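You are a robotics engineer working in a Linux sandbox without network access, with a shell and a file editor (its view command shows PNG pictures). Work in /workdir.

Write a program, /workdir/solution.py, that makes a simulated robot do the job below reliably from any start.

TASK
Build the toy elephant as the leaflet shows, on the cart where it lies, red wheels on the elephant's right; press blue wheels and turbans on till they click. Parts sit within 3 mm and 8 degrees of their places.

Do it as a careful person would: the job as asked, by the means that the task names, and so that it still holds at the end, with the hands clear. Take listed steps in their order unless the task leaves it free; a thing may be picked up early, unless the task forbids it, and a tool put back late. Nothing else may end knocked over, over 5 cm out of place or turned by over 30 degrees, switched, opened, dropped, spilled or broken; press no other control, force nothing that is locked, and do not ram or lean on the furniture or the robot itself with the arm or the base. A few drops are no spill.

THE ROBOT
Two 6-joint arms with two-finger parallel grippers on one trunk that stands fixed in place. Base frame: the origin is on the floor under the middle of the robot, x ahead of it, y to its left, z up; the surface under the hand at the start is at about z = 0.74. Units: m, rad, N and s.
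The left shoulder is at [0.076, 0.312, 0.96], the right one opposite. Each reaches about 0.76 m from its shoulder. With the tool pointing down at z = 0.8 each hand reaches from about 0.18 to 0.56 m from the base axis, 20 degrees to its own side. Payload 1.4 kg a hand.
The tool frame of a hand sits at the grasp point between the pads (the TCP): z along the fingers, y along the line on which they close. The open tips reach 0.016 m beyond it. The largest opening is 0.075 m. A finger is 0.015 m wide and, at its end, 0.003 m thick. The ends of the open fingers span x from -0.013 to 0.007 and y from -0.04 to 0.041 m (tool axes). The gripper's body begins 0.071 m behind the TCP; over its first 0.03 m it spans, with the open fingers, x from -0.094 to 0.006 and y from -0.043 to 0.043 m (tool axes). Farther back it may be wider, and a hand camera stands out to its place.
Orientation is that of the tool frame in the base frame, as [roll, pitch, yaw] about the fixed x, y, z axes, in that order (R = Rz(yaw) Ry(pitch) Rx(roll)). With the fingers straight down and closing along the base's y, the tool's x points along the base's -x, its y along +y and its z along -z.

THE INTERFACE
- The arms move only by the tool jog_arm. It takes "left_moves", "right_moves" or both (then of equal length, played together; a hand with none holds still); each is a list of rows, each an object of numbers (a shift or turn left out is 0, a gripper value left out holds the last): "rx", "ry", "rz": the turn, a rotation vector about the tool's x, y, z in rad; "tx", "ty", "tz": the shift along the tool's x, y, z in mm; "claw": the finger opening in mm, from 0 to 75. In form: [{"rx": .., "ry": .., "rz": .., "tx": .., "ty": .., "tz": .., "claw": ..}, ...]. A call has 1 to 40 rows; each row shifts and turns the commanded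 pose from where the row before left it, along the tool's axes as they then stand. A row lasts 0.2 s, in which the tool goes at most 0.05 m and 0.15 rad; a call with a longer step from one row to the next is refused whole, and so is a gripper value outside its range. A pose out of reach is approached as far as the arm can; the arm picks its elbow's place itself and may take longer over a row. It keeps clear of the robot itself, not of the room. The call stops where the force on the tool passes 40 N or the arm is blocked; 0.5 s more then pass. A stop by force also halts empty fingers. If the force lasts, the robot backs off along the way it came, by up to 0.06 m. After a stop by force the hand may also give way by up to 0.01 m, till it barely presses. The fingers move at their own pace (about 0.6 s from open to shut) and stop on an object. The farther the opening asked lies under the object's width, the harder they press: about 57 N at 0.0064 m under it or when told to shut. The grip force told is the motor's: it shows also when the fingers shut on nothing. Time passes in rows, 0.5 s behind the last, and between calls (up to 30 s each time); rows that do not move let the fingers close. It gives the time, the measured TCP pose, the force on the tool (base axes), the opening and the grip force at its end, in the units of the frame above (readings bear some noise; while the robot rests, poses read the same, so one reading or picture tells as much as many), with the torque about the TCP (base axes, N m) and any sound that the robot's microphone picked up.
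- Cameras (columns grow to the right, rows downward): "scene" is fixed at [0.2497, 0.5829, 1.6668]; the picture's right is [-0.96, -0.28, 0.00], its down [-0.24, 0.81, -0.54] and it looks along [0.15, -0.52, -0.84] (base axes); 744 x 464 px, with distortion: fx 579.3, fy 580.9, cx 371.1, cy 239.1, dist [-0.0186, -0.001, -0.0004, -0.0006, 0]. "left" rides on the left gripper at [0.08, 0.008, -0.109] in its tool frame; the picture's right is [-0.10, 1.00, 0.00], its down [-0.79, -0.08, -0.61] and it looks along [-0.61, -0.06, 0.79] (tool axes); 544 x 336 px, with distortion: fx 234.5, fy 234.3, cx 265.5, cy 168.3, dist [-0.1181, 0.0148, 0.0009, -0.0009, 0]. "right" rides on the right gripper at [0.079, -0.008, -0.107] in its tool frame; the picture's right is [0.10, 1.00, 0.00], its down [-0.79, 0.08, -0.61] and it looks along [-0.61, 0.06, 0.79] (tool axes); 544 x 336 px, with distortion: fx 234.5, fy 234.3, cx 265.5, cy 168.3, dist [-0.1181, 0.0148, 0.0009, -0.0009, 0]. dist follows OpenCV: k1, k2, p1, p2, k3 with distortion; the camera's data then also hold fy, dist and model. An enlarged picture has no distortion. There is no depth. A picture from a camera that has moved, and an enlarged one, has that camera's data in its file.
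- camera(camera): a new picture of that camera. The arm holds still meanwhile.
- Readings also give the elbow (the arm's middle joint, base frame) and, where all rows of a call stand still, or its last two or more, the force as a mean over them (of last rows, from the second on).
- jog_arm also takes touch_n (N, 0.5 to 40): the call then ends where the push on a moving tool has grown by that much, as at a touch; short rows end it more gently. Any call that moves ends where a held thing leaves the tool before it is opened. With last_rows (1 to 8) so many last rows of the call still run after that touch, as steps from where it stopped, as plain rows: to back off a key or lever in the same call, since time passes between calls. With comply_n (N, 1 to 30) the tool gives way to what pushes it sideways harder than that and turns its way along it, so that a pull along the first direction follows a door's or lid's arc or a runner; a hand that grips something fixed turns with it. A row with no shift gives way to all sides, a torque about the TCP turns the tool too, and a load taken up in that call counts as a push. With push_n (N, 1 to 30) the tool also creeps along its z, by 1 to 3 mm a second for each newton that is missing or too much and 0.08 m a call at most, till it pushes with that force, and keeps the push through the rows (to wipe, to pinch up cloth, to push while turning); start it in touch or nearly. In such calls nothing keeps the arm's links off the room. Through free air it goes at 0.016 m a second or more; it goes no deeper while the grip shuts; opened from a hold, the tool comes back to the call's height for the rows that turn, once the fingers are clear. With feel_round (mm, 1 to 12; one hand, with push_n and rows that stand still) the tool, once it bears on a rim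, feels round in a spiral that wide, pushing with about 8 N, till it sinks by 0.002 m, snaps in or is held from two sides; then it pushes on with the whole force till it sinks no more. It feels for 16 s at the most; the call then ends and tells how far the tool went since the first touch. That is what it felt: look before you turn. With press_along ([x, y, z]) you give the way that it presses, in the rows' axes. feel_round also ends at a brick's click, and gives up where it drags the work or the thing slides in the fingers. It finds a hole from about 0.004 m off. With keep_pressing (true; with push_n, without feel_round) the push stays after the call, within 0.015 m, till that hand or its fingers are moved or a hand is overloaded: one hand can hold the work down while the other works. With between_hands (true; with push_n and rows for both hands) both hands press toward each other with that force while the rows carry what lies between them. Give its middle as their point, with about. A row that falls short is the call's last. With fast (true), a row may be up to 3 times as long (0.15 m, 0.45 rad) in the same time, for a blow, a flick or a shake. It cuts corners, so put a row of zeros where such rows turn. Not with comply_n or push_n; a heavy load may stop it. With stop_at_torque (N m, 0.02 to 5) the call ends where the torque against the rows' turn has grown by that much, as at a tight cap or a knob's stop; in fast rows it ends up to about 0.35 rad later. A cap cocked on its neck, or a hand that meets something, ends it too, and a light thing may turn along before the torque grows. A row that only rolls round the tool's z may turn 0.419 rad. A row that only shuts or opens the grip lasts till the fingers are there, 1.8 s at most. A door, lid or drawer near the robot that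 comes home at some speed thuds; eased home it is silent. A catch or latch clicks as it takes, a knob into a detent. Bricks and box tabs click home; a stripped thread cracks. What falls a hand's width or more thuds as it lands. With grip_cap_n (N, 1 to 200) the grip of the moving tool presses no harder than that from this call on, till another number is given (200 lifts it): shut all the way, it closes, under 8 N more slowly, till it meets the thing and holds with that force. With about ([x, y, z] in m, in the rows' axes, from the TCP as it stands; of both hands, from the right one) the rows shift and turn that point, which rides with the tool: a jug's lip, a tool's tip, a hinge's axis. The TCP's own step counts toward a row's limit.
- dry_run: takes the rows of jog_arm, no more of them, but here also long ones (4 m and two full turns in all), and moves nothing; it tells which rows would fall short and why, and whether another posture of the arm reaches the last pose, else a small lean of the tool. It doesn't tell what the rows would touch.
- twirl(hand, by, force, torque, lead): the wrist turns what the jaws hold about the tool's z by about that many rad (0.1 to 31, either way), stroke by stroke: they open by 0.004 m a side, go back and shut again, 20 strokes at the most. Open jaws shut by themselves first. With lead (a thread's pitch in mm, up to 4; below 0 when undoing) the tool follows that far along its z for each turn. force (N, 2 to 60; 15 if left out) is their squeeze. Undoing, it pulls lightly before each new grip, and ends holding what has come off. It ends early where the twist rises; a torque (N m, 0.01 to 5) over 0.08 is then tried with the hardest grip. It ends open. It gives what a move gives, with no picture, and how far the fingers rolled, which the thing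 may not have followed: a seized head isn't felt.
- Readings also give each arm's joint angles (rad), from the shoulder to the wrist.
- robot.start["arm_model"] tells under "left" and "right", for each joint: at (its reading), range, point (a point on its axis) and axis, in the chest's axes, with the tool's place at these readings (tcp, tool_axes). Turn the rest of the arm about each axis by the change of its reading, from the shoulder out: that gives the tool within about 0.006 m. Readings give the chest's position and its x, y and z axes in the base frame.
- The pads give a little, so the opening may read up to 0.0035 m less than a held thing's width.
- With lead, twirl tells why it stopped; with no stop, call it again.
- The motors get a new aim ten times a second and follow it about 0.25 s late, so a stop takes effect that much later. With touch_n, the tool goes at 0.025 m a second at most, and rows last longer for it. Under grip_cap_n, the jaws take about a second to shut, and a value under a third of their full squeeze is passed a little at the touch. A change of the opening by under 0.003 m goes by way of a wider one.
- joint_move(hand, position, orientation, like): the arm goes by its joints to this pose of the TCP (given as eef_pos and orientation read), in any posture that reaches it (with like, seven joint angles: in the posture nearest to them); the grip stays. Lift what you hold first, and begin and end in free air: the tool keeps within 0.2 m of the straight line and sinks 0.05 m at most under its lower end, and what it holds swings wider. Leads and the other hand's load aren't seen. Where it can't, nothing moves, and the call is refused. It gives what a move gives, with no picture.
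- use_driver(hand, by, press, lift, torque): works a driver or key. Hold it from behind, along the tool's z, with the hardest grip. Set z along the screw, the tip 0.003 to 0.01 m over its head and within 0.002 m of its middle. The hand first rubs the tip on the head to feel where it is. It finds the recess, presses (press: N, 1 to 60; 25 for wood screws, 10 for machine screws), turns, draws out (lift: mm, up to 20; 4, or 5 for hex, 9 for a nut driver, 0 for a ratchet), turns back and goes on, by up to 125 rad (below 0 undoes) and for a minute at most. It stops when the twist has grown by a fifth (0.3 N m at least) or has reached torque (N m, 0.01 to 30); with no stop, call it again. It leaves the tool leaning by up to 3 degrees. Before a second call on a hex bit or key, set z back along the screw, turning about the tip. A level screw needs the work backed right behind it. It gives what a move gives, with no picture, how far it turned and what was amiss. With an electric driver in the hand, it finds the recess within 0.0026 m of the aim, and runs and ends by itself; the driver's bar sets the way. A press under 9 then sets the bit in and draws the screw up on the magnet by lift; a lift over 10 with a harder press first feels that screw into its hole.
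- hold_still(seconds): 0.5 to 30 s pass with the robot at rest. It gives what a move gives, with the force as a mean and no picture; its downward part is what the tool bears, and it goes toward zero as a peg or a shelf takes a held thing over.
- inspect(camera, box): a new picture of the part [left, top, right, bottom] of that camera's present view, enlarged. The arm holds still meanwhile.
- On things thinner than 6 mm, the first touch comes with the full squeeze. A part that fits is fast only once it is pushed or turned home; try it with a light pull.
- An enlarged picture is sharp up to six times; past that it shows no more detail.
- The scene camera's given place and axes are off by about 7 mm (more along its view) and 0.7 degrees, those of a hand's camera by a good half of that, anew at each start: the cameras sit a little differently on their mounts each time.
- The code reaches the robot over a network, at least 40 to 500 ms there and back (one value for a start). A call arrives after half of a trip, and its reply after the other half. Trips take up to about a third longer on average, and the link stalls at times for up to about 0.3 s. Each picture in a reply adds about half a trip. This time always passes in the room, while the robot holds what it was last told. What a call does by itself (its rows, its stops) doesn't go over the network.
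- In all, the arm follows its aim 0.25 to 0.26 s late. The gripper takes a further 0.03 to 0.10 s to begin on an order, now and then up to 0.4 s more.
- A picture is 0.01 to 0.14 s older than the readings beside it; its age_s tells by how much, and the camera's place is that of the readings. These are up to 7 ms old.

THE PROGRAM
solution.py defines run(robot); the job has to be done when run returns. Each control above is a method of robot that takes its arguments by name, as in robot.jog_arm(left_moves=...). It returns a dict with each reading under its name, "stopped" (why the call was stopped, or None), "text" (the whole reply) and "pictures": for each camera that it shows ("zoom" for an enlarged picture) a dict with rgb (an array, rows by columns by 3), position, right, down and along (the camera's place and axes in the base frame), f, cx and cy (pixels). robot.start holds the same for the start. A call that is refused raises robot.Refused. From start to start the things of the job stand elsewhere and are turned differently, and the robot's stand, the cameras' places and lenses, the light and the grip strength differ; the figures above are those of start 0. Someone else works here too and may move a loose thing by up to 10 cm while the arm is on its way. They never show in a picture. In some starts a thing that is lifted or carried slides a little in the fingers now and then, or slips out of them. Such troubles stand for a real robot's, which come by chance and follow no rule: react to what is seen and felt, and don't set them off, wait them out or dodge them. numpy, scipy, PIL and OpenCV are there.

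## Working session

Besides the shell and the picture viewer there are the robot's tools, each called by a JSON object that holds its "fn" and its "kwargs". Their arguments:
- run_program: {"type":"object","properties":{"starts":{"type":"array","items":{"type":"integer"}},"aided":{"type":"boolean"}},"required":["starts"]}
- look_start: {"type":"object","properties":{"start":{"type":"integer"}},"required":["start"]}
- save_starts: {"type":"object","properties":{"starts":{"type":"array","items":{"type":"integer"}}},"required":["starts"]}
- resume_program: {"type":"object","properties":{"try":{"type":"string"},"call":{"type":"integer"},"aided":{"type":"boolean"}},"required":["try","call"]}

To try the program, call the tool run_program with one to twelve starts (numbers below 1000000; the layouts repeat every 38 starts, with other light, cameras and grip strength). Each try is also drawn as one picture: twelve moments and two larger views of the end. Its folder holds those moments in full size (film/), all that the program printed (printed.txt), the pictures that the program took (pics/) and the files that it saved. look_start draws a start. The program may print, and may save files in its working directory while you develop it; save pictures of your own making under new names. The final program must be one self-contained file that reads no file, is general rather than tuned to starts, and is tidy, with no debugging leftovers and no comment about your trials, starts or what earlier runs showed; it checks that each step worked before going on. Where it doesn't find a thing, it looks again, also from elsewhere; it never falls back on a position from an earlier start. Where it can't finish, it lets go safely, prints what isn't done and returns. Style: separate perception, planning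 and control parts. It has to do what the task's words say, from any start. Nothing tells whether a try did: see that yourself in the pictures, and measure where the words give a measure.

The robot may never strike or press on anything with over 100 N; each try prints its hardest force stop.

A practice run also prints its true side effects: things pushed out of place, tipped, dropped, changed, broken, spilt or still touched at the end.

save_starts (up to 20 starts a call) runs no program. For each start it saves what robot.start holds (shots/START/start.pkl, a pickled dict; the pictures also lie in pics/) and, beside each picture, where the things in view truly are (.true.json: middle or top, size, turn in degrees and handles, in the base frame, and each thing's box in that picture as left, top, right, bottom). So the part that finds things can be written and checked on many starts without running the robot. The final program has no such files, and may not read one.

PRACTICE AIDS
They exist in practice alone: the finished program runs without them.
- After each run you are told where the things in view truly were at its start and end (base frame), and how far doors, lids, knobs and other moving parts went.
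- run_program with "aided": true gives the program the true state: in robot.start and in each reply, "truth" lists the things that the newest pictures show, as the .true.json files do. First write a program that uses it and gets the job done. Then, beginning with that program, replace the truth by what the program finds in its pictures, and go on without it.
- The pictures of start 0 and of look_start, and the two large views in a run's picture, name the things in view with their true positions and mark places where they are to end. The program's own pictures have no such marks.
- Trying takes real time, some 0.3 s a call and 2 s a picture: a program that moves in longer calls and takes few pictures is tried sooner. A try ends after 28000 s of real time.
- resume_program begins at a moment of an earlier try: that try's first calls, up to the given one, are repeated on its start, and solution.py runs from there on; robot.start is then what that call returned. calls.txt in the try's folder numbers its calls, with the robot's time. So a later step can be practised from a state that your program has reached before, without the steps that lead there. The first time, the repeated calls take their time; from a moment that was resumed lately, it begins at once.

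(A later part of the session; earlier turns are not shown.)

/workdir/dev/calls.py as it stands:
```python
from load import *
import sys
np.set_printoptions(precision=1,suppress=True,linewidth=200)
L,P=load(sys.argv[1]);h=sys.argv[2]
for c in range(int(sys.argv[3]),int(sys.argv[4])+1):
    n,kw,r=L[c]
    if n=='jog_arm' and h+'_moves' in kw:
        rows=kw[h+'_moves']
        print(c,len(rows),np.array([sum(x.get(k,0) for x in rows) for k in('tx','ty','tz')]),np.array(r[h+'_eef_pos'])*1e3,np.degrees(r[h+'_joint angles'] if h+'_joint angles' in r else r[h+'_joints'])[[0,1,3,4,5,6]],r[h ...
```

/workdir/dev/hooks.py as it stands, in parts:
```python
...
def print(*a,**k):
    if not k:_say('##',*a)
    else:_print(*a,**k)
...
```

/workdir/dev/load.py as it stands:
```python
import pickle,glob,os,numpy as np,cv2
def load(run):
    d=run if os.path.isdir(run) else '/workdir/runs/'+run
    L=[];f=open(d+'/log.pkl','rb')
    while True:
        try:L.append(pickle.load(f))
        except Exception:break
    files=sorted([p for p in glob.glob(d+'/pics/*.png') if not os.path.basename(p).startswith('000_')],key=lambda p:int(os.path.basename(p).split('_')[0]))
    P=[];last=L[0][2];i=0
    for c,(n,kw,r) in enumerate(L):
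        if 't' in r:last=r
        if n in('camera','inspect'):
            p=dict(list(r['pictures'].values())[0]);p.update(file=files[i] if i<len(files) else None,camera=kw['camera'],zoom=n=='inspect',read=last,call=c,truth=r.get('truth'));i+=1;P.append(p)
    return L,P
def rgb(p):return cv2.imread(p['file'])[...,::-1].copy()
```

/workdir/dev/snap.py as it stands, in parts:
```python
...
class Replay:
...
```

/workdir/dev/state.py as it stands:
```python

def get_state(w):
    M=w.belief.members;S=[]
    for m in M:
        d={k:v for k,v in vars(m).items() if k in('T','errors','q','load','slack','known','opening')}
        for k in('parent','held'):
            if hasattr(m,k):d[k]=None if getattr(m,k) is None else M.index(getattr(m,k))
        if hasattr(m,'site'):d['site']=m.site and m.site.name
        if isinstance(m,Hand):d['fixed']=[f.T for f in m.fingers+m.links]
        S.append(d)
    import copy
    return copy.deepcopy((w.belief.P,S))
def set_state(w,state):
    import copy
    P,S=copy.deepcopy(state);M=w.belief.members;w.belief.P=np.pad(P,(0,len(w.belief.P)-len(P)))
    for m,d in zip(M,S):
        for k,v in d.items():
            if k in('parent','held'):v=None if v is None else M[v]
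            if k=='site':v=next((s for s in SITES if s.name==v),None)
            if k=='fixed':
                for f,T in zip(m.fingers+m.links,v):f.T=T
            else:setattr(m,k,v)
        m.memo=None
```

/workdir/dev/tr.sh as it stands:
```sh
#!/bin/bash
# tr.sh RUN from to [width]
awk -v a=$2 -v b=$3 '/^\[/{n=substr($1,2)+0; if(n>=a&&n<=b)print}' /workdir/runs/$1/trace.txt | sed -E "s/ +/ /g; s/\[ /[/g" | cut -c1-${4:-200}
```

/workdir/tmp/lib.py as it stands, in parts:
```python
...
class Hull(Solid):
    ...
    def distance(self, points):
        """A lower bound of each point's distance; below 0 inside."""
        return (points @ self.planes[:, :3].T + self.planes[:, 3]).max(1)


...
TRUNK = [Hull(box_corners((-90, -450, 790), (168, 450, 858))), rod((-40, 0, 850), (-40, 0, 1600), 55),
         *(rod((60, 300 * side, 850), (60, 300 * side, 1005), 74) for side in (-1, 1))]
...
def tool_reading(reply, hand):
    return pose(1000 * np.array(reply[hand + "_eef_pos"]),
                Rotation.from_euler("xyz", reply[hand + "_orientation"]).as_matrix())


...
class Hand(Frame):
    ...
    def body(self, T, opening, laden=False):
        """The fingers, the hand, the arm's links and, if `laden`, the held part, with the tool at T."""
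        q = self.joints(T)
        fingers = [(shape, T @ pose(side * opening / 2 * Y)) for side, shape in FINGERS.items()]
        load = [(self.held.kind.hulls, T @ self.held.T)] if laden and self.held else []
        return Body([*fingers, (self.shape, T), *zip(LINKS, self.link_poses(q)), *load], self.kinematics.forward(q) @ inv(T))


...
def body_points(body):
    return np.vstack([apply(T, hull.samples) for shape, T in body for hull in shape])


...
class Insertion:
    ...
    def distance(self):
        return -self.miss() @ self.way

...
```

View /workdir/tmp/v.png

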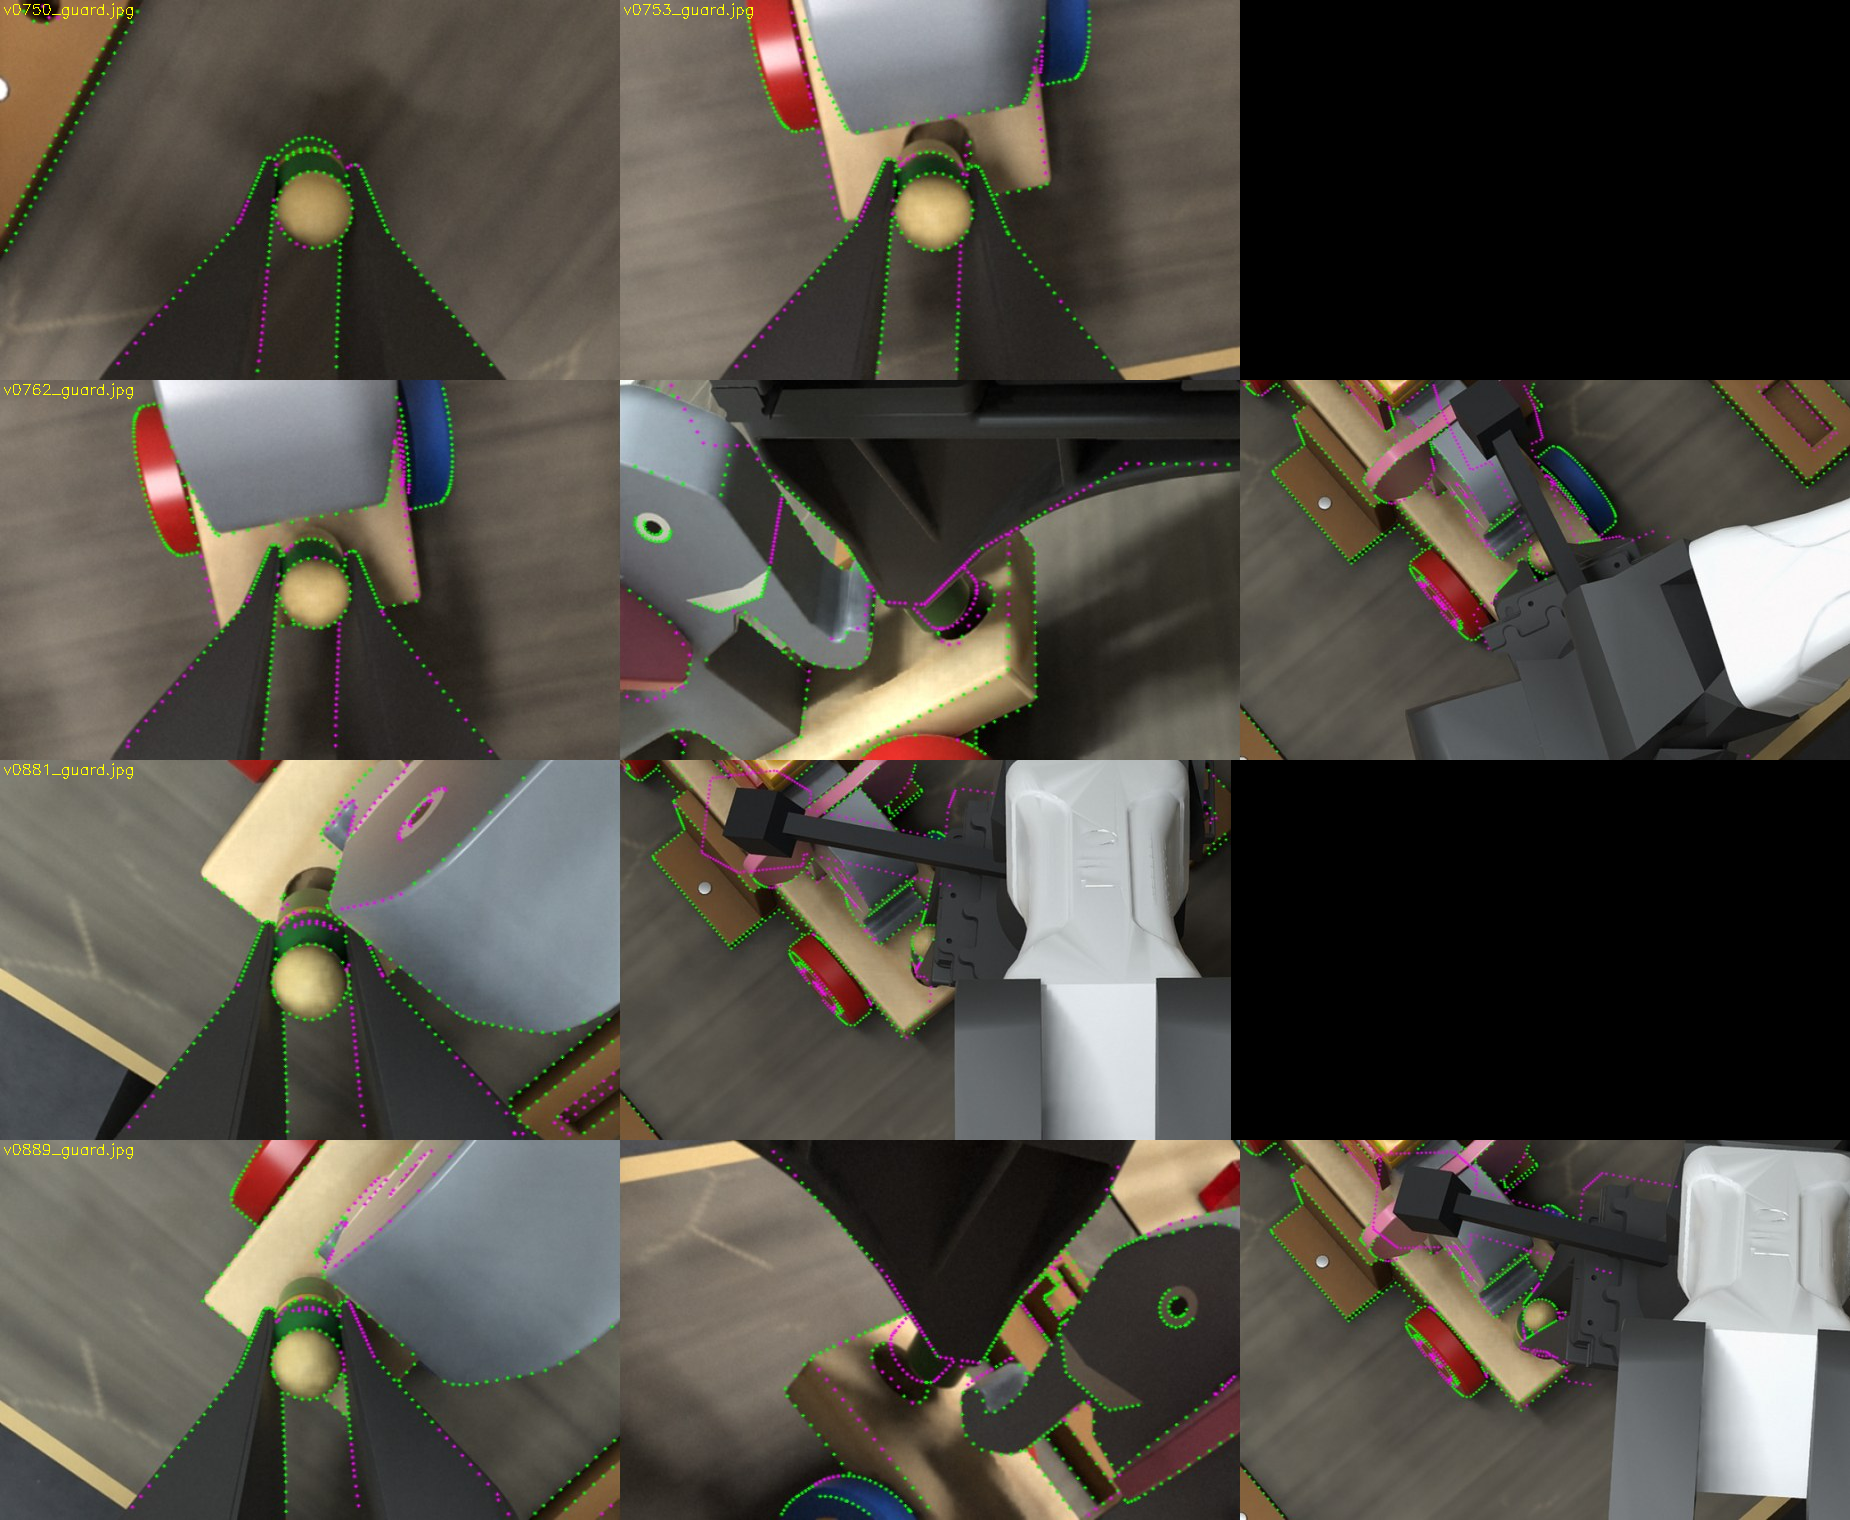

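```bash
cd /workdir && cat dev/t31.py dev/t30.py; dev/tr.sh 023_start18 812 876 210 | grep "follow\|insert\|feed"; echo; dev/tr.sh 023_start3 715 730 230; echo;  dev/tr.sh 023_start11 588 604 230
```

```text
from snap import *
LF=pickle.load(open('leaflets.pkl','rb'));ims=[]
for a in sys.argv[1:]:
    run,c=a.split(':');r=Replay(run);pass
    p,pics,st=r.at(int(c));r.w.follow(p,pics,st[:1]);ims+=sheet(r.w,pics[:1],None,2,False)
grid(ims,3,372,600)
from snap import *
import re
LF=pickle.load(open('leaflets.pkl','rb'))
for run in sys.argv[1:]:
    R=Replay(run);w=R.w;w.leaflet.T=LF[int(run.split('start')[1])];tr=open(R.dir+'/trace.txt').read()
    for c in R.calls:
        if c>800:break
        part,pics,strays=R.at(c);part.loosen(strays[0]);f=w.fit(pics,[part]);pos=f.best_support(part)
        if pos<.58:print(run,c,f'{pos:.2f}',' '.join(f'{o.picture.mount.name[0]}{o.support:.2f}x{len(o.points)}' for o in f.outlines(part)),'WAS',re.findall(rf'\[{c}\] +follow -> (.*?) err',tr))
[814] follow -> guard True l0.80x69 / l0.84x70 err[1.7 -4.9 -0.6] sd[0.27, 0.31, 0.93] inhand[-2.9 -0. 27.5][0.162, -0.001, -0.987] w16.3
[816] follow -> guard True l0.65x45 / l0.64x49 err[2.4 -4.8 -0.6] sd[0.3, 0.23, 0.74] inhand[-2.9 -0.1 27.6][0.161, -0.0, -0.987] w16.3
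[816] insert <left c1.2 z[0.14, 0.08, -0.99] x[0.9 0.5 0.2] at[321.8 -26.3 811. ] o50> front guard
[820] follow -> guard True l0.62x30 r0.57x27 / l0.65x34 r0.64x26 err[2.7 -5.3 0.7] sd[0.28, 0.37, 0.32] inhand[-2.5 -0.2 26.5][0.169, 0.005, -0.986] w16.3
[822] follow -> guard True l0.64x28 r0.64x26 / l0.68x28 r0.58x26 err[2.7 -5.3 0.7] sd[0.22, 0.33, 0.27] inhand[-2.6 -0.2 26.6][0.169, 0.004, -0.986] w16.3
[828] feed -> False 0.0 d=2.2 lat[-0.2 0.7 -0. ] F[-1.3 2.5 1.8]
[832] follow -> guard True l0.64x32 r0.55x26 / l0.68x28 r0.54x27 err[2.8 -5.3 0.1] sd[0.22, 0.3, 0.27] inhand[-2.7 -0.4 26.7][0.166, 0.007, -0.986] w16.5
[839] feed -> False 1.0 d=2.1 lat[-0.3 0.5 -0. ] F[0.2 0.8 2. ]
[844] follow -> guard True l0.62x30 r0.53x59 / l0.73x28 r0.46x63 err[2.3 -5.4 0.1] sd[0.24, 0.24, 0.25] inhand[-2.8 -0.4 26.7][0.171, 0.007, -0.985] w16.5
[851] feed -> False 2.0 d=1.9 lat[-1.1 -0.1 0. ] F[-1.2 1.4 2.7]
[855] follow -> guard True l0.63x35 r0.50x65 / l0.69x36 r0.46x62 err[2.6 -5.3 0.4] sd[0.24, 0.23, 0.25] inhand[-2.8 -0.4 26.6][0.174, 0.008, -0.985] w16.5
[860] feed -> False 3.0 d=2.0 lat[-0.6 0.9 -0. ] F[-0.7 0.7 4. ]
[866] follow -> guard True l0.78x22 r0.45x62 / l0.79x24 r0.46x61 err[2.5 -4.7 -0.1] sd[0.25, 0.23, 0.25] inhand[-2.9 -0.4 26.7][0.173, 0.007, -0.985] w16.5
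[869] follow -> guard True l0.63x32 r0.35x63 / l0.58x35 r0.42x62 err[2. -5.3 -0.1] sd[0.31, 0.26, 0.34] inhand[-2.9 -0.4 26.7][0.173, 0.008, -0.985] w16.5
[874] feed -> False 4.0 d=2.0 lat[-0.1 0.6 -0. ] F[-1.2 0.7 2.9]

[718] follow -> guard True l0.82x115 s0.90x44 l0.83x101 / l0.83x113 s0.86x45 l0.81x101 err[12. 2.4 0. ] sd[0.15, 0.24, 0.07]
[726] follow -> guard True l0.80x119 s0.90x33 / l0.81x119 s0.81x32 err[11.9 2.6 0.1] sd[0.17, 0.25, 0.07]
[729] follow -> guard True l0.74x95 / l0.74x94 err[12.5 2.7 0.7] sd[0.7, 0.68, 0.59] inhand[11. 0. 23.6][-0.752, -0.004, -0.66] w16.3
[729] bring <guard 2.8 to rear guard>
[729] ## Setback at the rear guard: the guard sits badly in the hand
[730] put_back left

[588] follow -> turban True r0.82x160 l0.88x160 / r0.82x160 l0.87x160 err[-7. -1.1 0.5] sd[0.16, 0.17, 0.16]
[588] inspect -> front turban 0.18 [-0.3 0.5 0.2] [0.5 0.3 -0. ]
[588] ADVANCE parasol t=835 real=1173 cpu=117
[589] next_carry parasol None .
[589] next_carry -> <parasol 3.6 to parasol>
[589] take parasol <right c0.4 z[0.53, -0.34, -0.78] x[0.7 -0.4 0.6] at[348.9 -193. 797.7] o26>
[594] follow -> parasol True r0.92x99 l0.83x160 r0.91x74 / r0.93x99 l0.80x160 r0.88x74 err[-7.7 -0.4 0.3] sd[0.12, 0.14, 0.07]
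[598] follow -> parasol True r0.82x90 l0.70x120 / r0.83x89 l0.71x119 err[-7.8 -0.6 0.3] sd[0.14, 0.17, 0.07]
[603] follow -> parasol True l0.06x139 r0.35x43 / l0.79x160 r0.75x50 err[-7.5 -0.6 0. ] sd[0.17, 0.23, 0.27] inhand[22.1 -0.1 7.6][-0.967, 0.002, 0.257] w6.5
[603] bring <parasol 3.6 to parasol>
[603] ## Setback at the parasol: the parasol sits badly in the hand
[604] put_back right
```

```bash
cd /workdir && cat src/d_vision.py
```

```text
# ======================================================================
# Perception: pictures, and the edges of known shapes in them
# ======================================================================

def tone(rgb):
    """Colours as hue (three numbers) and brightness, scaled so that 1 is a usual misjudgement."""
    rgb = np.asarray(rgb, np.float32) + np.float32(6)
    size = np.sqrt(np.einsum("...i,...i", rgb, rgb))[..., None]
    return np.concatenate([rgb * (8 / size), 2 * np.log(size + 10)], -1)


def dot(a, b):
    return np.einsum("...i,...i", a, b)


def shades(colour):
    """The tone of each colour in full light, and the way from there to its tone in deep shade."""
    lit = tone(colour)
    return np.stack([lit, tone(0.22 * colour + 11) - lit], -2)


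def likeness(inner, outer, *due_shades):
    """From 0 to 1: how well the tones on two sides of a line fit the shades that are due there."""
    def nearest(seen, lit, way):
        return lit + way * np.clip(dot(seen - lit, way) / (dot(way, way) + 0.01), 0, 1)[..., None]

    inner_due, outer_due = (nearest(seen, due[..., 0, :], due[..., 1, :]) for seen, due in zip((inner, outer), due_shades))
    step, due, miss = outer - inner, outer_due - inner_due, inner - inner_due
    both, size = np.maximum(dot(step, due), 0), np.maximum(dot(due, due), 0.2)
    aligned = both * both / (size * (dot(step, step) + 0.02))
    return aligned * np.minimum(1.6 * both / size, 1) / (1 + (dot(miss, miss) / 4) ** 2)


def lookup(image, pixels):
    """The image's values at an array (a, b, 2) of pixel positions."""
    return cv2.remap(image, np.ascontiguousarray(pixels, np.float32), None, cv2.INTER_LINEAR,
                     borderMode=cv2.BORDER_REPLICATE)


class Picture:
    """One picture with its lens; `mount` is the frame of the camera that took it."""

    def __init__(self, data, mount):
        self.mount = mount
        self.rgb = np.asarray(data["rgb"], np.float32)
        self.size = np.array(self.rgb.shape[1::-1])
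        self.focal = np.array([data["f"], data.get("fy", data["f"])])
        self.middle = np.array([data["cx"], data["cy"]]) - 0.5
        self.lens = data.get("dist")
        self.gain = None
        self.tones = {}

    def project(self, points):
        """Pixels of points given in the camera's axes."""
        depth = np.maximum(points[..., 2], 1e-3)
        x, y = points[..., 0] / depth, points[..., 1] / depth
        if self.lens is not None:
            k1, k2, p1, p2 = self.lens[:4]
            x, y = np.clip(x, -5, 5), np.clip(y, -5, 5)
            r = x * x + y * y
            k = 1 + r * (k1 + r * k2)
            x, y = x * k + 2 * p1 * x * y + p2 * (r + 2 * x * x), y * k + 2 * p2 * x * y + p1 * (r + 2 * y * y)
        return np.stack([x, y], -1) * self.focal + self.middle

    def rays(self, pixels):
        """Unit directions, in the camera's axes, through these pixels."""
        rays = np.c_[(pixels - self.middle) / self.focal, np.ones(len(pixels))]
        for _ in range(0 if self.lens is None else 12):
            rays[:, :2] += (pixels - self.project(rays)) / self.focal
        return unit(rays)

    def contains(self, pixels, border=3):
        return ((pixels > border) & (pixels < self.size - 1 - border)).all(-1)

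    def toned(self, blur):
        level = int(np.clip(round(2 * np.log2(max(blur, 0.1))), -1, 7))
        if level not in self.tones:
            self.tones[level] = tone(cv2.GaussianBlur(self.rgb, (0, 0), 2 ** (level / 2)))
        return self.tones[level]

    def sight(self, pixels):
        """Directions through these pixels in the base frame."""
        return self.rays(np.asarray(pixels, float)) @ self.mount.pose[:3, :3].T

    def tinted(self, paint):
        """For each pixel from 0 to 1: how clearly its hue departs from the table's toward this paint's."""
        table, due = tone(COLOURS[[PAINT["table"], paint]] * self.gain)[:, :3]
        hue, way = self.toned(0.7)[..., :3] - table, unit(due - table)
        along = hue @ way
        strong = along > min(0.45 * norm(due - table), 0.5 + 0.2 * norm(due - table))
        return strong * np.clip((along / np.sqrt(dot(hue, hue) + 1e-6) - 0.92) / 0.08, 0, 1)


class Stage:
    """Shapes at given poses, as a camera at the pose `eye` would see them."""

    def __init__(self, picture, eye, placed):
        self.picture, self.eye, self.placed = picture, eye, placed
        self.solids = [(owner, solid, T @ solid.T) for owner, (shape, T) in enumerate(placed) for solid in shape]
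        centres = np.array([apply(T, solid.centre) for shape, T in placed for solid in shape]) - eye[:3, 3]
        sine = np.array([solid.radius for _, solid, _ in self.solids]) / np.linalg.norm(centres, axis=1)
        self.toward, self.cone = unit(centres), np.where(sine < 1, np.sqrt(np.abs(1 - sine ** 2)), -1)

    def trace(self, rays):
        """For each ray: the index of the shape that it meets (-1: none), the colour there and the distance."""
        origin, count = self.eye[:3, 3], len(rays)
        depth, owners = np.full(count, np.inf), np.full(count, -1)
        paints, upward = np.full(count, PAINT["table"]), np.ones(count)
        near = self.toward @ rays.T > self.cone[:, None]
        for k in np.flatnonzero(near.any(1)):
            owner, solid, T = self.solids[k]
            i = np.flatnonzero(near[k])
            local = rays[i] @ T[:3, :3]
            t, normal, paint = solid.hit((origin - T[:3, 3]) @ T[:3, :3], local)
            first = t < depth[i]
            i, normal = i[first], normal[first]
            depth[i], owners[i], paints[i] = t[first], owner, paint[first]
            upward[i] = -(normal @ T[2, :3]) * np.sign(dot(normal, local[first]))
        return owners, COLOURS[paints] * np.interp(upward, (-1, 0, 0.7, 1), (0.35, 0.6, 0.92, 1))[:, None], depth

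    def cast(self, rays):
        return self.trace(rays)[:2]

    def depths(self, rays):
        return self.trace(rays)[2]

    def expose(self):
        """Estimates the picture's brightness and colour cast."""
        picture = self.picture
        grid = np.stack(np.meshgrid(*(np.linspace(0.04, 0.96, n) for n in (22, 14))), -1) * picture.size
        owners, due = self.cast(picture.rays(grid.reshape(-1, 2)) @ self.eye[:3, :3].T)
        seen = lookup(picture.rgb, grid).reshape(-1, 3)
        ratio = np.log((seen + 3) / (due + 3))
        plain = (due.min(1) > 55) & (seen.max(1) < 250) & (np.ptp(ratio, axis=1) < 0.4)
        if plain.sum() < 12:
            picture.gain = np.ones(3)
            return
        level = ratio[plain].mean(1)
        alike = np.abs(level[:, None] - level) < 0.25
        picture.gain = np.exp(np.median(ratio[plain][alike[(alike.sum(1) * np.exp(-level ** 2)).argmax()]], 0))

    def outlines(self, wanted, most=160):
        """The visible edges of the shapes with these indices: {index: Outline}."""
        picture, origin, to_camera = self.picture, self.eye[:3, 3], inv(self.eye)
        if picture.gain is None:
            self.expose()
        points, ways, owners = [], [], []
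        for k, (owner, solid, T) in enumerate(self.solids):
            if owner in wanted:
                centre = apply(to_camera @ self.placed[owner][1], solid.centre)
                pixel = max(norm(centre), 80) / picture.focal[0]
                if self.cone[k] > 0.8 and not picture.contains(picture.project(centre), -2.5 * solid.radius / pixel):
                    continue
                p, w = solid.edges((origin - T[:3, 3]) @ T[:3, :3], max(3 * pixel, min(solid.radius / 14, 9 * pixel)))
                points.append(apply(T, p))
                ways.append(w @ T[:3, :3].T)
                owners.append(np.full(len(p), owner))
        if not points:
            return {}
        points, ways, owners = np.vstack(points), np.vstack(ways), np.concatenate(owners)
        across = np.cross(unit(points - origin), ways)
        keep = picture.contains(picture.project(apply(to_camera, points)), 4) & (dot(across, across) > 0.06)
        points, across, owners = points[keep], unit(across[keep]), owners[keep]

        def beside(offset):
            met, colour = self.cast(unit(np.vstack([points - offset * across, points + offset * across]) - origin))
            return met.reshape(2, -1), shades(np.minimum(colour * picture.gain, 255)).reshape(2, -1, 2, 4)

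        met, close = beside(0.02)
        contrast = np.linalg.norm(close[0, :, 0] - close[1, :, 0], axis=1)
        swap = met[0] != owners
        across[swap] *= -1
        close[:, swap] = close[::-1, swap]
        keep = (contrast > 0.45) & (met == owners).any(0)
        points, across, owners, close, contrast = points[keep], across[keep], owners[keep], close[:, keep], contrast[keep]
        _, far = beside(1.7 * np.linalg.norm(points - origin, axis=1)[:, None] / picture.focal[0])
        clean = np.linalg.norm((far - close)[:, :, 0], axis=2).max(0) < 0.5 * contrast
        found = {}
        for owner in wanted:
            i = np.flatnonzero(clean & (owners == owner))
            if len(i) >= 6:
                i = i[np.linspace(0, len(i) - 1, min(len(i), most)).astype(int)]
                found[owner] = Outline(picture, self.eye, self.placed[owner][1], points[i], across[i], far[:, i])
        return found


class Outline:
    """Points on the edges of one shape, as predicted for one picture, and the picture's edges near them."""

    MODEL_ERROR = np.r_[[0.12] * 3, [0.0015] * 3] ** 2

    def __init__(self, picture, eye, T, points, across, due):
        self.picture, self.eye, self.T, self.points, self.due = picture, eye, T, points, due
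        seen = apply(inv(eye), points)
        self.pixels = picture.project(seen)
        rates = np.stack([picture.project(seen + 0.01 * axis) - self.pixels for axis in eye[:3, :3]], -1) / 0.01
        along = unit(np.einsum("nij,nj->ni", rates, np.cross(across, points - eye[:3, 3])))
        normal = along[:, ::-1] * [1, -1]
        self.normal = normal * np.sign(np.einsum("ni,nij,nj->n", normal, rates, across))[:, None]
        slope = np.einsum("ni,nij->nj", self.normal, rates)
        self.jacobian = np.hstack([slope, np.cross(points - T[:3, 3], slope)])
        self.scale = float(np.median(np.linalg.norm(slope, axis=1)))
        self.noise = np.hypot(0.35, 0.14 * self.scale)
        contrast = dot(due[0, :, 0] - due[1, :, 0], due[0, :, 0] - due[1, :, 0])
        self.clarity, self.support = contrast / (contrast + 3), 0.0

    def doubt(self, covariance):
        """How many pixels the edges may be off, given the covariance of the shape's pose."""
        return float(np.sqrt(max(np.percentile(dot(self.jacobian @ covariance, self.jacobian), 90), 0)))

    def rate(self, steps, pivot, reach, most=90):
        """How well the picture fits after each of these nudges about `pivot`, to within `reach` pixels."""
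        i = np.linspace(0, len(self.points) - 1, min(len(self.points), most)).astype(int)
        R = Rotation.from_rotvec(steps[:, 3:]).as_matrix().transpose(0, 2, 1) @ self.eye[:3, :3]
        seen = (self.points[i] - pivot) @ R + ((steps[:, :3] + pivot - self.eye[:3, 3]) @ self.eye[:3, :3])[:, None]
        pixels, side = self.picture.project(seen), self.normal[i] * reach
        tones = self.picture.toned(0.4 * reach)
        return likeness(lookup(tones, pixels - side), lookup(tones, pixels + side), *self.due[:, i]).mean(1)

    def search(self, reach):
        """Finds the likeliest edges within `reach` pixels across each predicted one."""
        offsets = np.arange(-int(reach) - 3, int(reach) + 4)
        lines = self.pixels[:, None] + offsets[:, None] * self.normal[:, None]
        along = self.normal[:, None, ::-1] * [1, -1]
        profile = sum(lookup(self.picture.rgb, lines + k * along) for k in (-1, 0, 1)) / 3
        tones = tone(profile)
        score = likeness(tones[:, :-4], tones[:, 4:], *self.due[:, :, None])
        slope = profile[:, 2:] - profile[:, :-2]
        way = unit(profile[:, 4:] - profile[:, :-4])
        before, here, after = dot(slope[:, :-2], way), dot(slope[:, 1:-1], way), dot(slope[:, 2:], way)
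        score = score * ((here > before) & (here >= after))
        score *= np.sqrt(np.clip(here / (np.max(here * (score > 0.5 * score.max(1)[:, None]), 1)[:, None] + 1e-6), 0, 1))
        place = offsets[2:-2] + np.clip(0.5 * (after - before) / np.maximum(2 * here - before - after, 1e-6), -0.5, 0.5)
        best = np.argsort(-score, axis=1)[:, :3]
        self.scores, self.offsets = np.take_along_axis(score, best, 1), np.take_along_axis(place, best, 1)

    def evidence(self, step, width):
        """Information matrix and gradient for the shape's pose, after it has been nudged by `step`."""
        miss = self.offsets - (self.jacobian @ step)[:, None]
        width = max(width, 1.8 * self.noise)
        fit = self.scores ** 2 * np.exp(-0.5 * (miss / width) ** 2)
        weight = fit / (fit.sum(1)[:, None] + 0.06)
        self.weights = weight.sum(1)
        self.misses = (weight * miss).sum(1) / (self.weights + 1e-9)
        self.support = float(np.average(self.weights, weights=self.clarity))
        glare = np.tanh(self.due[0, :, 0, 3] - self.due[1, :, 0, 3])
        J = np.c_[self.jacobian, glare]
        weighted = J.T * self.weights / (1.1 * width) ** 2
        H, b = weighted @ J, weighted @ self.misses
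        share = H[:6, 6] / (H[6, 6] + 1 / 0.3 ** 2)
        H, b = H[:6, :6] - np.outer(share, H[6, :6]), b[:6] - share * b[6]
        soften = np.linalg.inv(np.eye(6) + H * self.MODEL_ERROR)
        return soften @ H, soften @ b


def best_nudge(outlines, pivot, covariance, tries=400):
    """A coarse search for the common nudge about `pivot` that lays these outlines on their pictures."""
    random = np.random.default_rng(0)
    weights = np.sqrt([len(o.points) for o in outlines])
    middle, most = np.zeros(6), max(20, 200 // len(outlines))
    for _ in range(6):
        steps = np.vstack([middle, random.multivariate_normal(middle, 1.5 * covariance, tries, check_valid="ignore")])
        score = 0
        for o, weight in zip(outlines, weights / weights.sum()):
            lever = carry(o.T[:3, 3] - pivot)
            reach = np.clip(0.5 * o.doubt(lever @ covariance @ lever.T), 1.5, max(2.5, 4 * o.scale))
            score = score + weight * o.rate(steps, pivot, reach, most)
        elite = steps[np.argsort(-score)[:tries // 20]]
        middle = elite[:4].mean(0)
        covariance = 0.7 * (elite - middle).T @ (elite - middle) / len(elite) + 0.1 * covariance
    return elite[0], float(score.max())


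def carry(lever):
    """Turns a nudge about one point into the same nudge about a point `lever` away."""
    M = np.eye(6)
    M[:3, 3:] = [[0, lever[2], -lever[1]], [-lever[2], 0, lever[0]], [lever[1], -lever[0], 0]]
    return M
```

```bash
cd /workdir/dev && cat > t39.py <<'E'
from snap import *
np.set_printoptions(precision=1,suppress=True,linewidth=200)
import re,os
# for each run: least distance of the read arm from the trunk pieces, at call ends
for run in sorted(os.listdir('/workdir/runs')):
    L,P=load(run);r=Replay(run)
    for name,h in r.w.hands.items():
        h.linkage.errors[:]=0;res=[]
        for c,(n,kw,rep) in enumerate(L):
            if name+'_moves' not in kw:continue
            T=tool_reading(rep,name);short=re.findall(r"row \d+: (the arm would meet[^)]*)",rep['text'])
            if abs(T[1,3])>400 and not short:continue
            b=h.body(T,rep[name+'_gripper_width']*1e3)
            D=np.array([[z.distance(body_points([x])).min() for z in TRUNK] for k,x in enumerate(b) if k!=3])
            res.append((D.min(),c,np.unravel_index(D.argmin(),D.shape),short,T))
            if short:print(run,name,c,'SHORT',short[0],'\n',D,T[:3,3])
        res.sort(key=lambda x:x[0])
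        print(run,name,[(round(a),c,tuple(map(int,k))) for a,c,k,s,T in res[:1]])
E
time python t39.py
```

```text
022_start0 left [(8, 849, (2, 0))]
022_start0 right [(28, 946, (4, 3))]
022_start10 left [(11, 296, (0, 0))]
022_start10 right [(48, 190, (1, 0))]
022_start17 left [(64, 739, (4, 0))]
022_start17 right [(33, 703, (2, 0))]
022_start2 left [(11, 633, (4, 0))]
022_start2 right [(19, 801, (1, 0))]
022_start4 left [(16, 855, (2, 0))]
022_start4 right [(89, 434, (3, 2))]
022_start5 left [(9, 1107, (2, 0))]
022_start5 right [(13, 992, (2, 0))]
022_start8 left [(14, 525, (2, 0))]
022_start8 right [(26, 251, (2, 2))]
022_start9 left [(5, 902, (2, 0))]
022_start9 right [(27, 236, (2, 2))]
023_start1 left [(15, 388, (2, 0))]
023_start1 right [(22, 986, (2, 0))]
023_start11 left [(9, 519, (2, 0))]
023_start11 right [(34, 596, (4, 0))]
023_start12 left [(2, 439, (2, 0))]
023_start12 right [(10, 883, (2, 0))]
023_start13 left [(89, 127, (2, 0))]
023_start13 right [(44, 186, (3, 0))]
023_start14 left [(20, 790, (2, 0))]
023_start14 right [(32, 256, (2, 0))]
023_start15 left [(17, 545, (2, 0))]
023_start15 right [(34, 507, (2, 3))]
023_start16 left [(5, 447, (0, 0))]
023_start16 right [(28, 745, (1, 0))]
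023_start18 left 681 SHORT the arm would meet the robot's body; short by 0.004 m and 0.0 rad 
 [[ 26.  260.   80.7 434.1]
 [ 18.6 290.7  58.2 484.9]
 [  1.9 219.4  12.1 425. ]
 [ 99.   46.7  16.6 160.8]
 [ 29.8 199.8  10.1 399.8]] [ 305.8 -254.9  827.1]
023_start18 left 684 SHORT the arm would meet the robot's body; short by 0.009 m and 0.017 rad 
 [[ 25.3 258.1  81.5 432.2]
 [ 17.1 291.7  56.8 487.8]
 [  0.8 219.   10.9 425.5]
 [ 98.9  46.2  15.4 160.9]
 [ 29.6 199.6   9.  400.5]] [ 304.7 -255.4  826.9]
023_start18 left [(0, 680, (2, 0))]
023_start18 right [(20, 601, (2, 0))]
023_start3 left [(1, 867, (2, 0))]
023_start3 right [(20, 645, (2, 0))]
023_start6 left [(37, 302, (4, 1))]
023_start6 right [(4, 819, (2, 0))]
023_start7 left [(12, 400, (2, 0))]
023_start7 right [(26, 195, (1, 0))]
023_start8 left [(5, 881, (0, 0))]
023_start8 right [(0, 938, (1, 0))]
real	0m16.097s
user	0m15.938s
sys	0m0.124s
```

```bash
cd /workdir && dev/tr.sh 023_start11 880 920 200; echo; dev/tr.sh 023_start8 715 740 200; echo; dev/tr.sh 023_start6 575 612 200
```

```text
[881] settle -> None 14.2 d=14.7 lat[-0.1 -0.2 -0. ] F[-1.8 1.3 0.7]
[884] follow -> guard True l0.63x81 r0.76x96 s0.53x32 / l0.60x85 r0.76x97 s0.55x32 err[-7.5 -7. -1.4] sd[0.14, 0.2, 0.17] inhand[-0.6 0.1 28.4][-0.01, 0.004, -1.0] w16.3
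[890] settle -> None 12.7 d=12.4 lat[-0.8 -0.1 0. ] F[4.3 0.5 1.4]
[892] stir -> None 2.0 d=11.6 lat[-1.7 -0.8 0. ] F[5.8 -1.3 4. ]
[892] feed -> False 2.0 d=11.6 lat[-1.7 -0.8 0. ] F[5.8 -1.3 4. ]
[896] settle -> None 19.2 d=21.4 lat[0.2 -0.7 -0. ] F[-5.8 2.7 -0.2]
[898] settle -> None 14.2 d=15.7 lat[-0.1 -0.4 -0. ] F[-5.8 1.9 -1.3]
[901] follow -> guard True l0.62x82 r0.79x95 s0.48x33 / l0.60x84 r0.77x95 s0.50x32 err[-7.2 -7. -1. ] sd[0.14, 0.19, 0.17] inhand[-0.7 0.1 28.5][-0.012, 0.004, -1.0] w16.3
[904] settle -> None 14.2 d=12.0 lat[-0.2 -0.1 0. ] F[0.9 -0.9 1.5]
[907] follow -> guard True l0.62x83 r0.76x97 s0.45x33 / l0.62x83 r0.74x96 s0.47x32 err[-6.9 -7. -1.3] sd[0.14, 0.2, 0.17] inhand[-0.6 0.1 28.5][-0.014, 0.003, -1.0] w16.3
[910] settle -> None 14.2 d=13.6 lat[-1.1 0.4 0. ] F[0.3 -0.1 -1.3]
[913] follow -> guard True l0.57x78 r0.67x95 s0.35x33 / l0.57x79 r0.74x98 s0.42x35 err[-7. -7.8 -1.4] sd[0.16, 0.21, 0.19] inhand[-0.8 0.4 29.1][-0.023, 0.002, -1.0] w16.3
[917] ## Setback at the rear guard: the hand doesn't get to its pose
[919] put_back left

[719] follow -> parasol True r0.82x160 l0.77x110 / r0.83x160 l0.78x110 err[-1.3 0.9 0.5] sd[0.17, 0.25, 0.14]
[719] inspect -> parasol 0.11 [-0.1 0. -0.2] [0.3 0.2 0. ]
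[719] ADVANCE rear guard t=1323 real=1675 cpu=183
[720] next_carry rear guard None .
[720] next_carry -> <guard 0.9 to rear guard>
[720] take guard <left c0.0 z[0.0, -0.0, -1.0] x[-1. 0. -0.] at[183.5 170.8 768.5] o36>
[725] follow -> guard True r0.85x113 s0.87x36 / r0.84x113 s0.86x35 err[-1.6 -0.2 -0.2] sd[0.13, 0.18, 0.06]
[729] follow -> guard True r0.84x21 / r0.83x21 err[-1.7 -0.4 -0.2] sd[0.26, 0.28, 0.07]
[734] follow -> guard True r0.89x29 s0.79x17 / r0.86x29 s0.77x15 err[-1.7 0.1 -0.3] sd[0.2, 0.27, 0.28] inhand[0.4 0. 27.4][0.001, -0.003, -1.0] w16.5
[734] bring <guard 0.9 to rear guard>
[735] path -> NO PATH
[735] path -> NO PATH
[735] path -> NO PATH
[735] path -> NO PATH
[735] ## Setback at the rear guard: no clear path
[736] put_back left
[736] follow -> guard False r0.83x21 / r0.89x29 s0.79x17 / r0.86x29 s0.77x15 err[-1.7 -0.5 -0.4] sd[0.35, 0.35, 0.29] inhand[0.4 0. 27.4][0.001, -0.003, -1.0] w16.5

[578] follow -> parasol True l0.85x146 / l0.86x148 err[1.2 -5.8 0.2] sd[0.45, 0.31, 0.32] inhand[-45.7 0.1 29.1][0.938, -0.002, -0.347] w6.6
[578] bring <parasol 5.3 to parasol>
[582] follow -> parasol True l0.88x139 s0.82x138 / l0.86x143 s0.82x139 err[4.5 -4.6 0.4] sd[0.16, 0.18, 0.2] inhand[-45.7 -0. 29.1][0.938, 0.0, -0.346] w6.6
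[582] insert <left c2.8 z[-0.0, -0.94, -0.34] x[-0. -0.3 0.9] at[440.6 86.7 945.2] o13> parasol
[583] view -> right True [-31.5 -182.6 120.5]
[584] settle -> None 21.0 d=21.2 lat[-0. 0.4 -0. ] F[-4.4 -1.3 0. ]
[586] settle -> None 16.0 d=15.9 lat[-0.6 0.1 0. ] F[-2. -0.2 0.1]
[589] follow -> parasol True l0.87x140 r0.76x121 s0.83x128 / l0.88x139 r0.74x120 s0.85x130 err[4.7 -4.9 -0.3] sd[0.12, 0.18, 0.13] inhand[-45.8 -0.1 29.1][0.939, 0.001, -0.345] w6.6
[592] settle -> None 14.5 d=13.2 lat[0.2 -0.6 0. ] F[0.5 0.2 -1.1]
[595] feed -> True 0.0 d=0.1 lat[-0.7 -0.9 0. ] F[0.8 0.5 1.7]
[596] settle -> None 0.1 d=0.3 lat[-0.7 -0.2 0. ] F[-0.5 -1.4 -0.6]
[602] follow -> parasol True l0.84x160 r0.79x160 s0.80x133 / l0.85x160 r0.77x160 s0.80x133 err[4.5 -4.5 -0.4] sd[0.13, 0.21, 0.13]
[604] view -> left True [-169. 64.2 179.4]
[606] follow -> parasol True l0.75x154 l0.72x106 / l0.74x153 l0.72x106 err[4.3 -4.4 -0.3] sd[0.29, 0.19, 0.22]
[608] view -> right True [33. -177. 181.9]
[611] follow -> parasol True r0.83x160 s0.82x133 r0.76x115 / r0.81x160 s0.82x133 r0.77x118 err[4.4 -4.4 -0.3] sd[0.15, 0.22, 0.17]
[611] inspect -> parasol 0.82 [-0.5 -0.2 0.2] [-1.6 2.9 -0. ]
[611] ## Setback at the parasol: it doesn't sit in its place
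```

```bash
cd /workdir && dev/tr.sh 023_start11 835 880 170 | grep -v "follow"; cd dev; python calls.py 023_start11 left 858 875 | cut -c1-150;  python calls.py 023_start11 left 908 918| cut -c1-150; grep "!!" ../runs/023_start11/trace.txt
```

```text
[842] settle -> None 14.2 d=14.0 lat[0.5 -0.2 -0. ] F[2.6 0. -0.1]
[848] settle -> None 14.2 d=14.9 lat[0.4 0.1 -0. ] F[-1.8 0.4 -0.3]
[852] settle -> None 14.2 d=14.7 lat[0.6 0.6 -0. ] F[-8.1 3.1 -0.9]
[859] settle -> None 12.7 d=12.9 lat[-0.5 0.5 0. ] F[6.2 -1.7 0.7]
[861] stir -> None 1.0 d=11.5 lat[-0.2 0.9 0. ] F[3.3 -0.7 2.8]
[861] feed -> False 1.0 d=11.5 lat[-0.2 0.9 0. ] F[3.3 -0.7 2.8]
[863] view -> right True [-171.2 -295.6 108.9]
[863] settle -> None 19.2 d=18.8 lat[-0.7 0.1 0. ] F[2.2 -1. -0.2]
[866] settle -> None 14.2 d=12.5 lat[0.4 0. -0. ] F[2.8 -1.5 1. ]
[871] settle -> None 14.2 d=14.9 lat[0.7 0.2 -0. ] F[-3.1 2.5 0.3]
[876] settle -> None 14.2 d=14.8 lat[0.2 0.1 -0. ] F[8.6 -2.5 -0.2]
858 1 [-1.8  0.7  4.5] [550.7  70.9 830.1] [20.5 65.1 39.1 70.4 90.3 97.1] [7.7, -3.1, 0.8] 0.0163 []
859 1 [ 0.6 -0.4 -2.5] [548.7  72.6 828.2] [20.3 64.6 40.7 69.7 90.  97.3] [6.2, -1.7, 0.7] 0.0163 []
860 3 [ 0.   2.5 10.7] [546.5  71.2 826.2] [20.5 63.7 42.8 68.3 90.1 97.2] [-9.4, 2.2, 1.0] 0.0163 []
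861 24 [-2.3  5.5  5.4] [548.6  72.7 826.4] [20.4 64.6 41.  69.4 90.3 97. ] [3.3, -0.7, 2.8] 0.0163 []
862 3 [  3.2  -7.9 -23. ] [548.4  71.8 834.1] [20.5 64.5 39.3 71.1 90.2 97.4] [5.5, -2.4, 1.0] 0.0163 []
864 1 [-0.9  3.2 12.6] [547.1  72.5 827.2] [20.4 64.1 41.7 69.3 90.2 97.1] [5.7, -2.6, 2.4] 0.0163 []
865 1 [ 0.5 -1.6 -2.5] [547.4  71.4 829.5] [20.6 64.2 41.  69.8 90.3 97.5] [-9.0, 3.4, -1.2] 0.0163 []
866 1 [-0.2  0.1  0. ] [548.9  71.6 827.5] [20.5 64.8 40.3 69.7 90.3 97.1] [2.8, -1.5, 1.0] 0.0163 []
870 1 [ 0.1 -3.1 -1.6] [551.9  71.1 831.3] [20.4 65.3 38.5 70.7 90.3 97.4] [-5.5, 2.4, -0.1] 0.0163 []
871 1 [0.9 2.7 1.3] [549.6  71.2 829.9] [20.5 65.5 38.3 71.2 90.2 97.3] [-3.1, 2.5, 0.3] 0.0163 []
875 1 [-0.5 -2.6 -0.3] [551.7  71.1 829.4] [20.5 66.2 37.1 71.6 90.4 97.1] [-6.5, 2.9, 0.1] 0.0163 []
908 1 [-0.1 -6.2 -9.3] [557.1  69.3 839.9] [20.6 66.2 34.8 72.5 91.  97.6] [-6.2, 2.5, -0.7] 0.0163 []
909 3 [ 0.8  8.1 12.5] [551.7  70.3 827.2] [20.7 67.  36.  72.3 90.9 97.6] [-2.2, 1.4, 0.2] 0.0163 []
910 1 [-0.2 -0.8 -8.5] [549.5  70.7 828.6] [20.8 66.9 35.7 73.  91.  97.6] [0.3, -0.1, -1.3] 0.0163 []
914 2 [ 1.6 -6.3 -4.3] [552.5  69.9 832.2] [21.  66.7 35.2 73.  91.7 98.2] [-1.8, 1.2, -0.7] 0.0163 []
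915 1 [1.4 5.1 6.7] [552.1  69.7 831.6] [20.9 66.7 35.4 72.8 91.4 97.8] [6.7, -2.6, 0.1] 0.0163 []
916 1 [ 0.6  0.4 -0.5] [550.9  70.1 828.3] [20.9 66.7 36.2 72.5 91.4 98. ] [9.3, -4.3, 0.4] 0.0163 []
917 1 [ 0.7 -1.5 -4. ] [552.7  67.2 837.8] [21.2 66.5 34.4 73.5 91.6 97.9] [-4.6, 2.1, -0.4] 0.0163 []
918 2 [-1.5 -1.6 -3.3] [550.7  69.1 833.2] [21.1 66.4 35.7 72.9 91.6 97.9] [2.2, -2.4, 0.1] 0.0163 []
[200]   !! heard: snap
[242]   !! heard: snap
[537]   !! heard: snap
[580]   !! heard: snap
```

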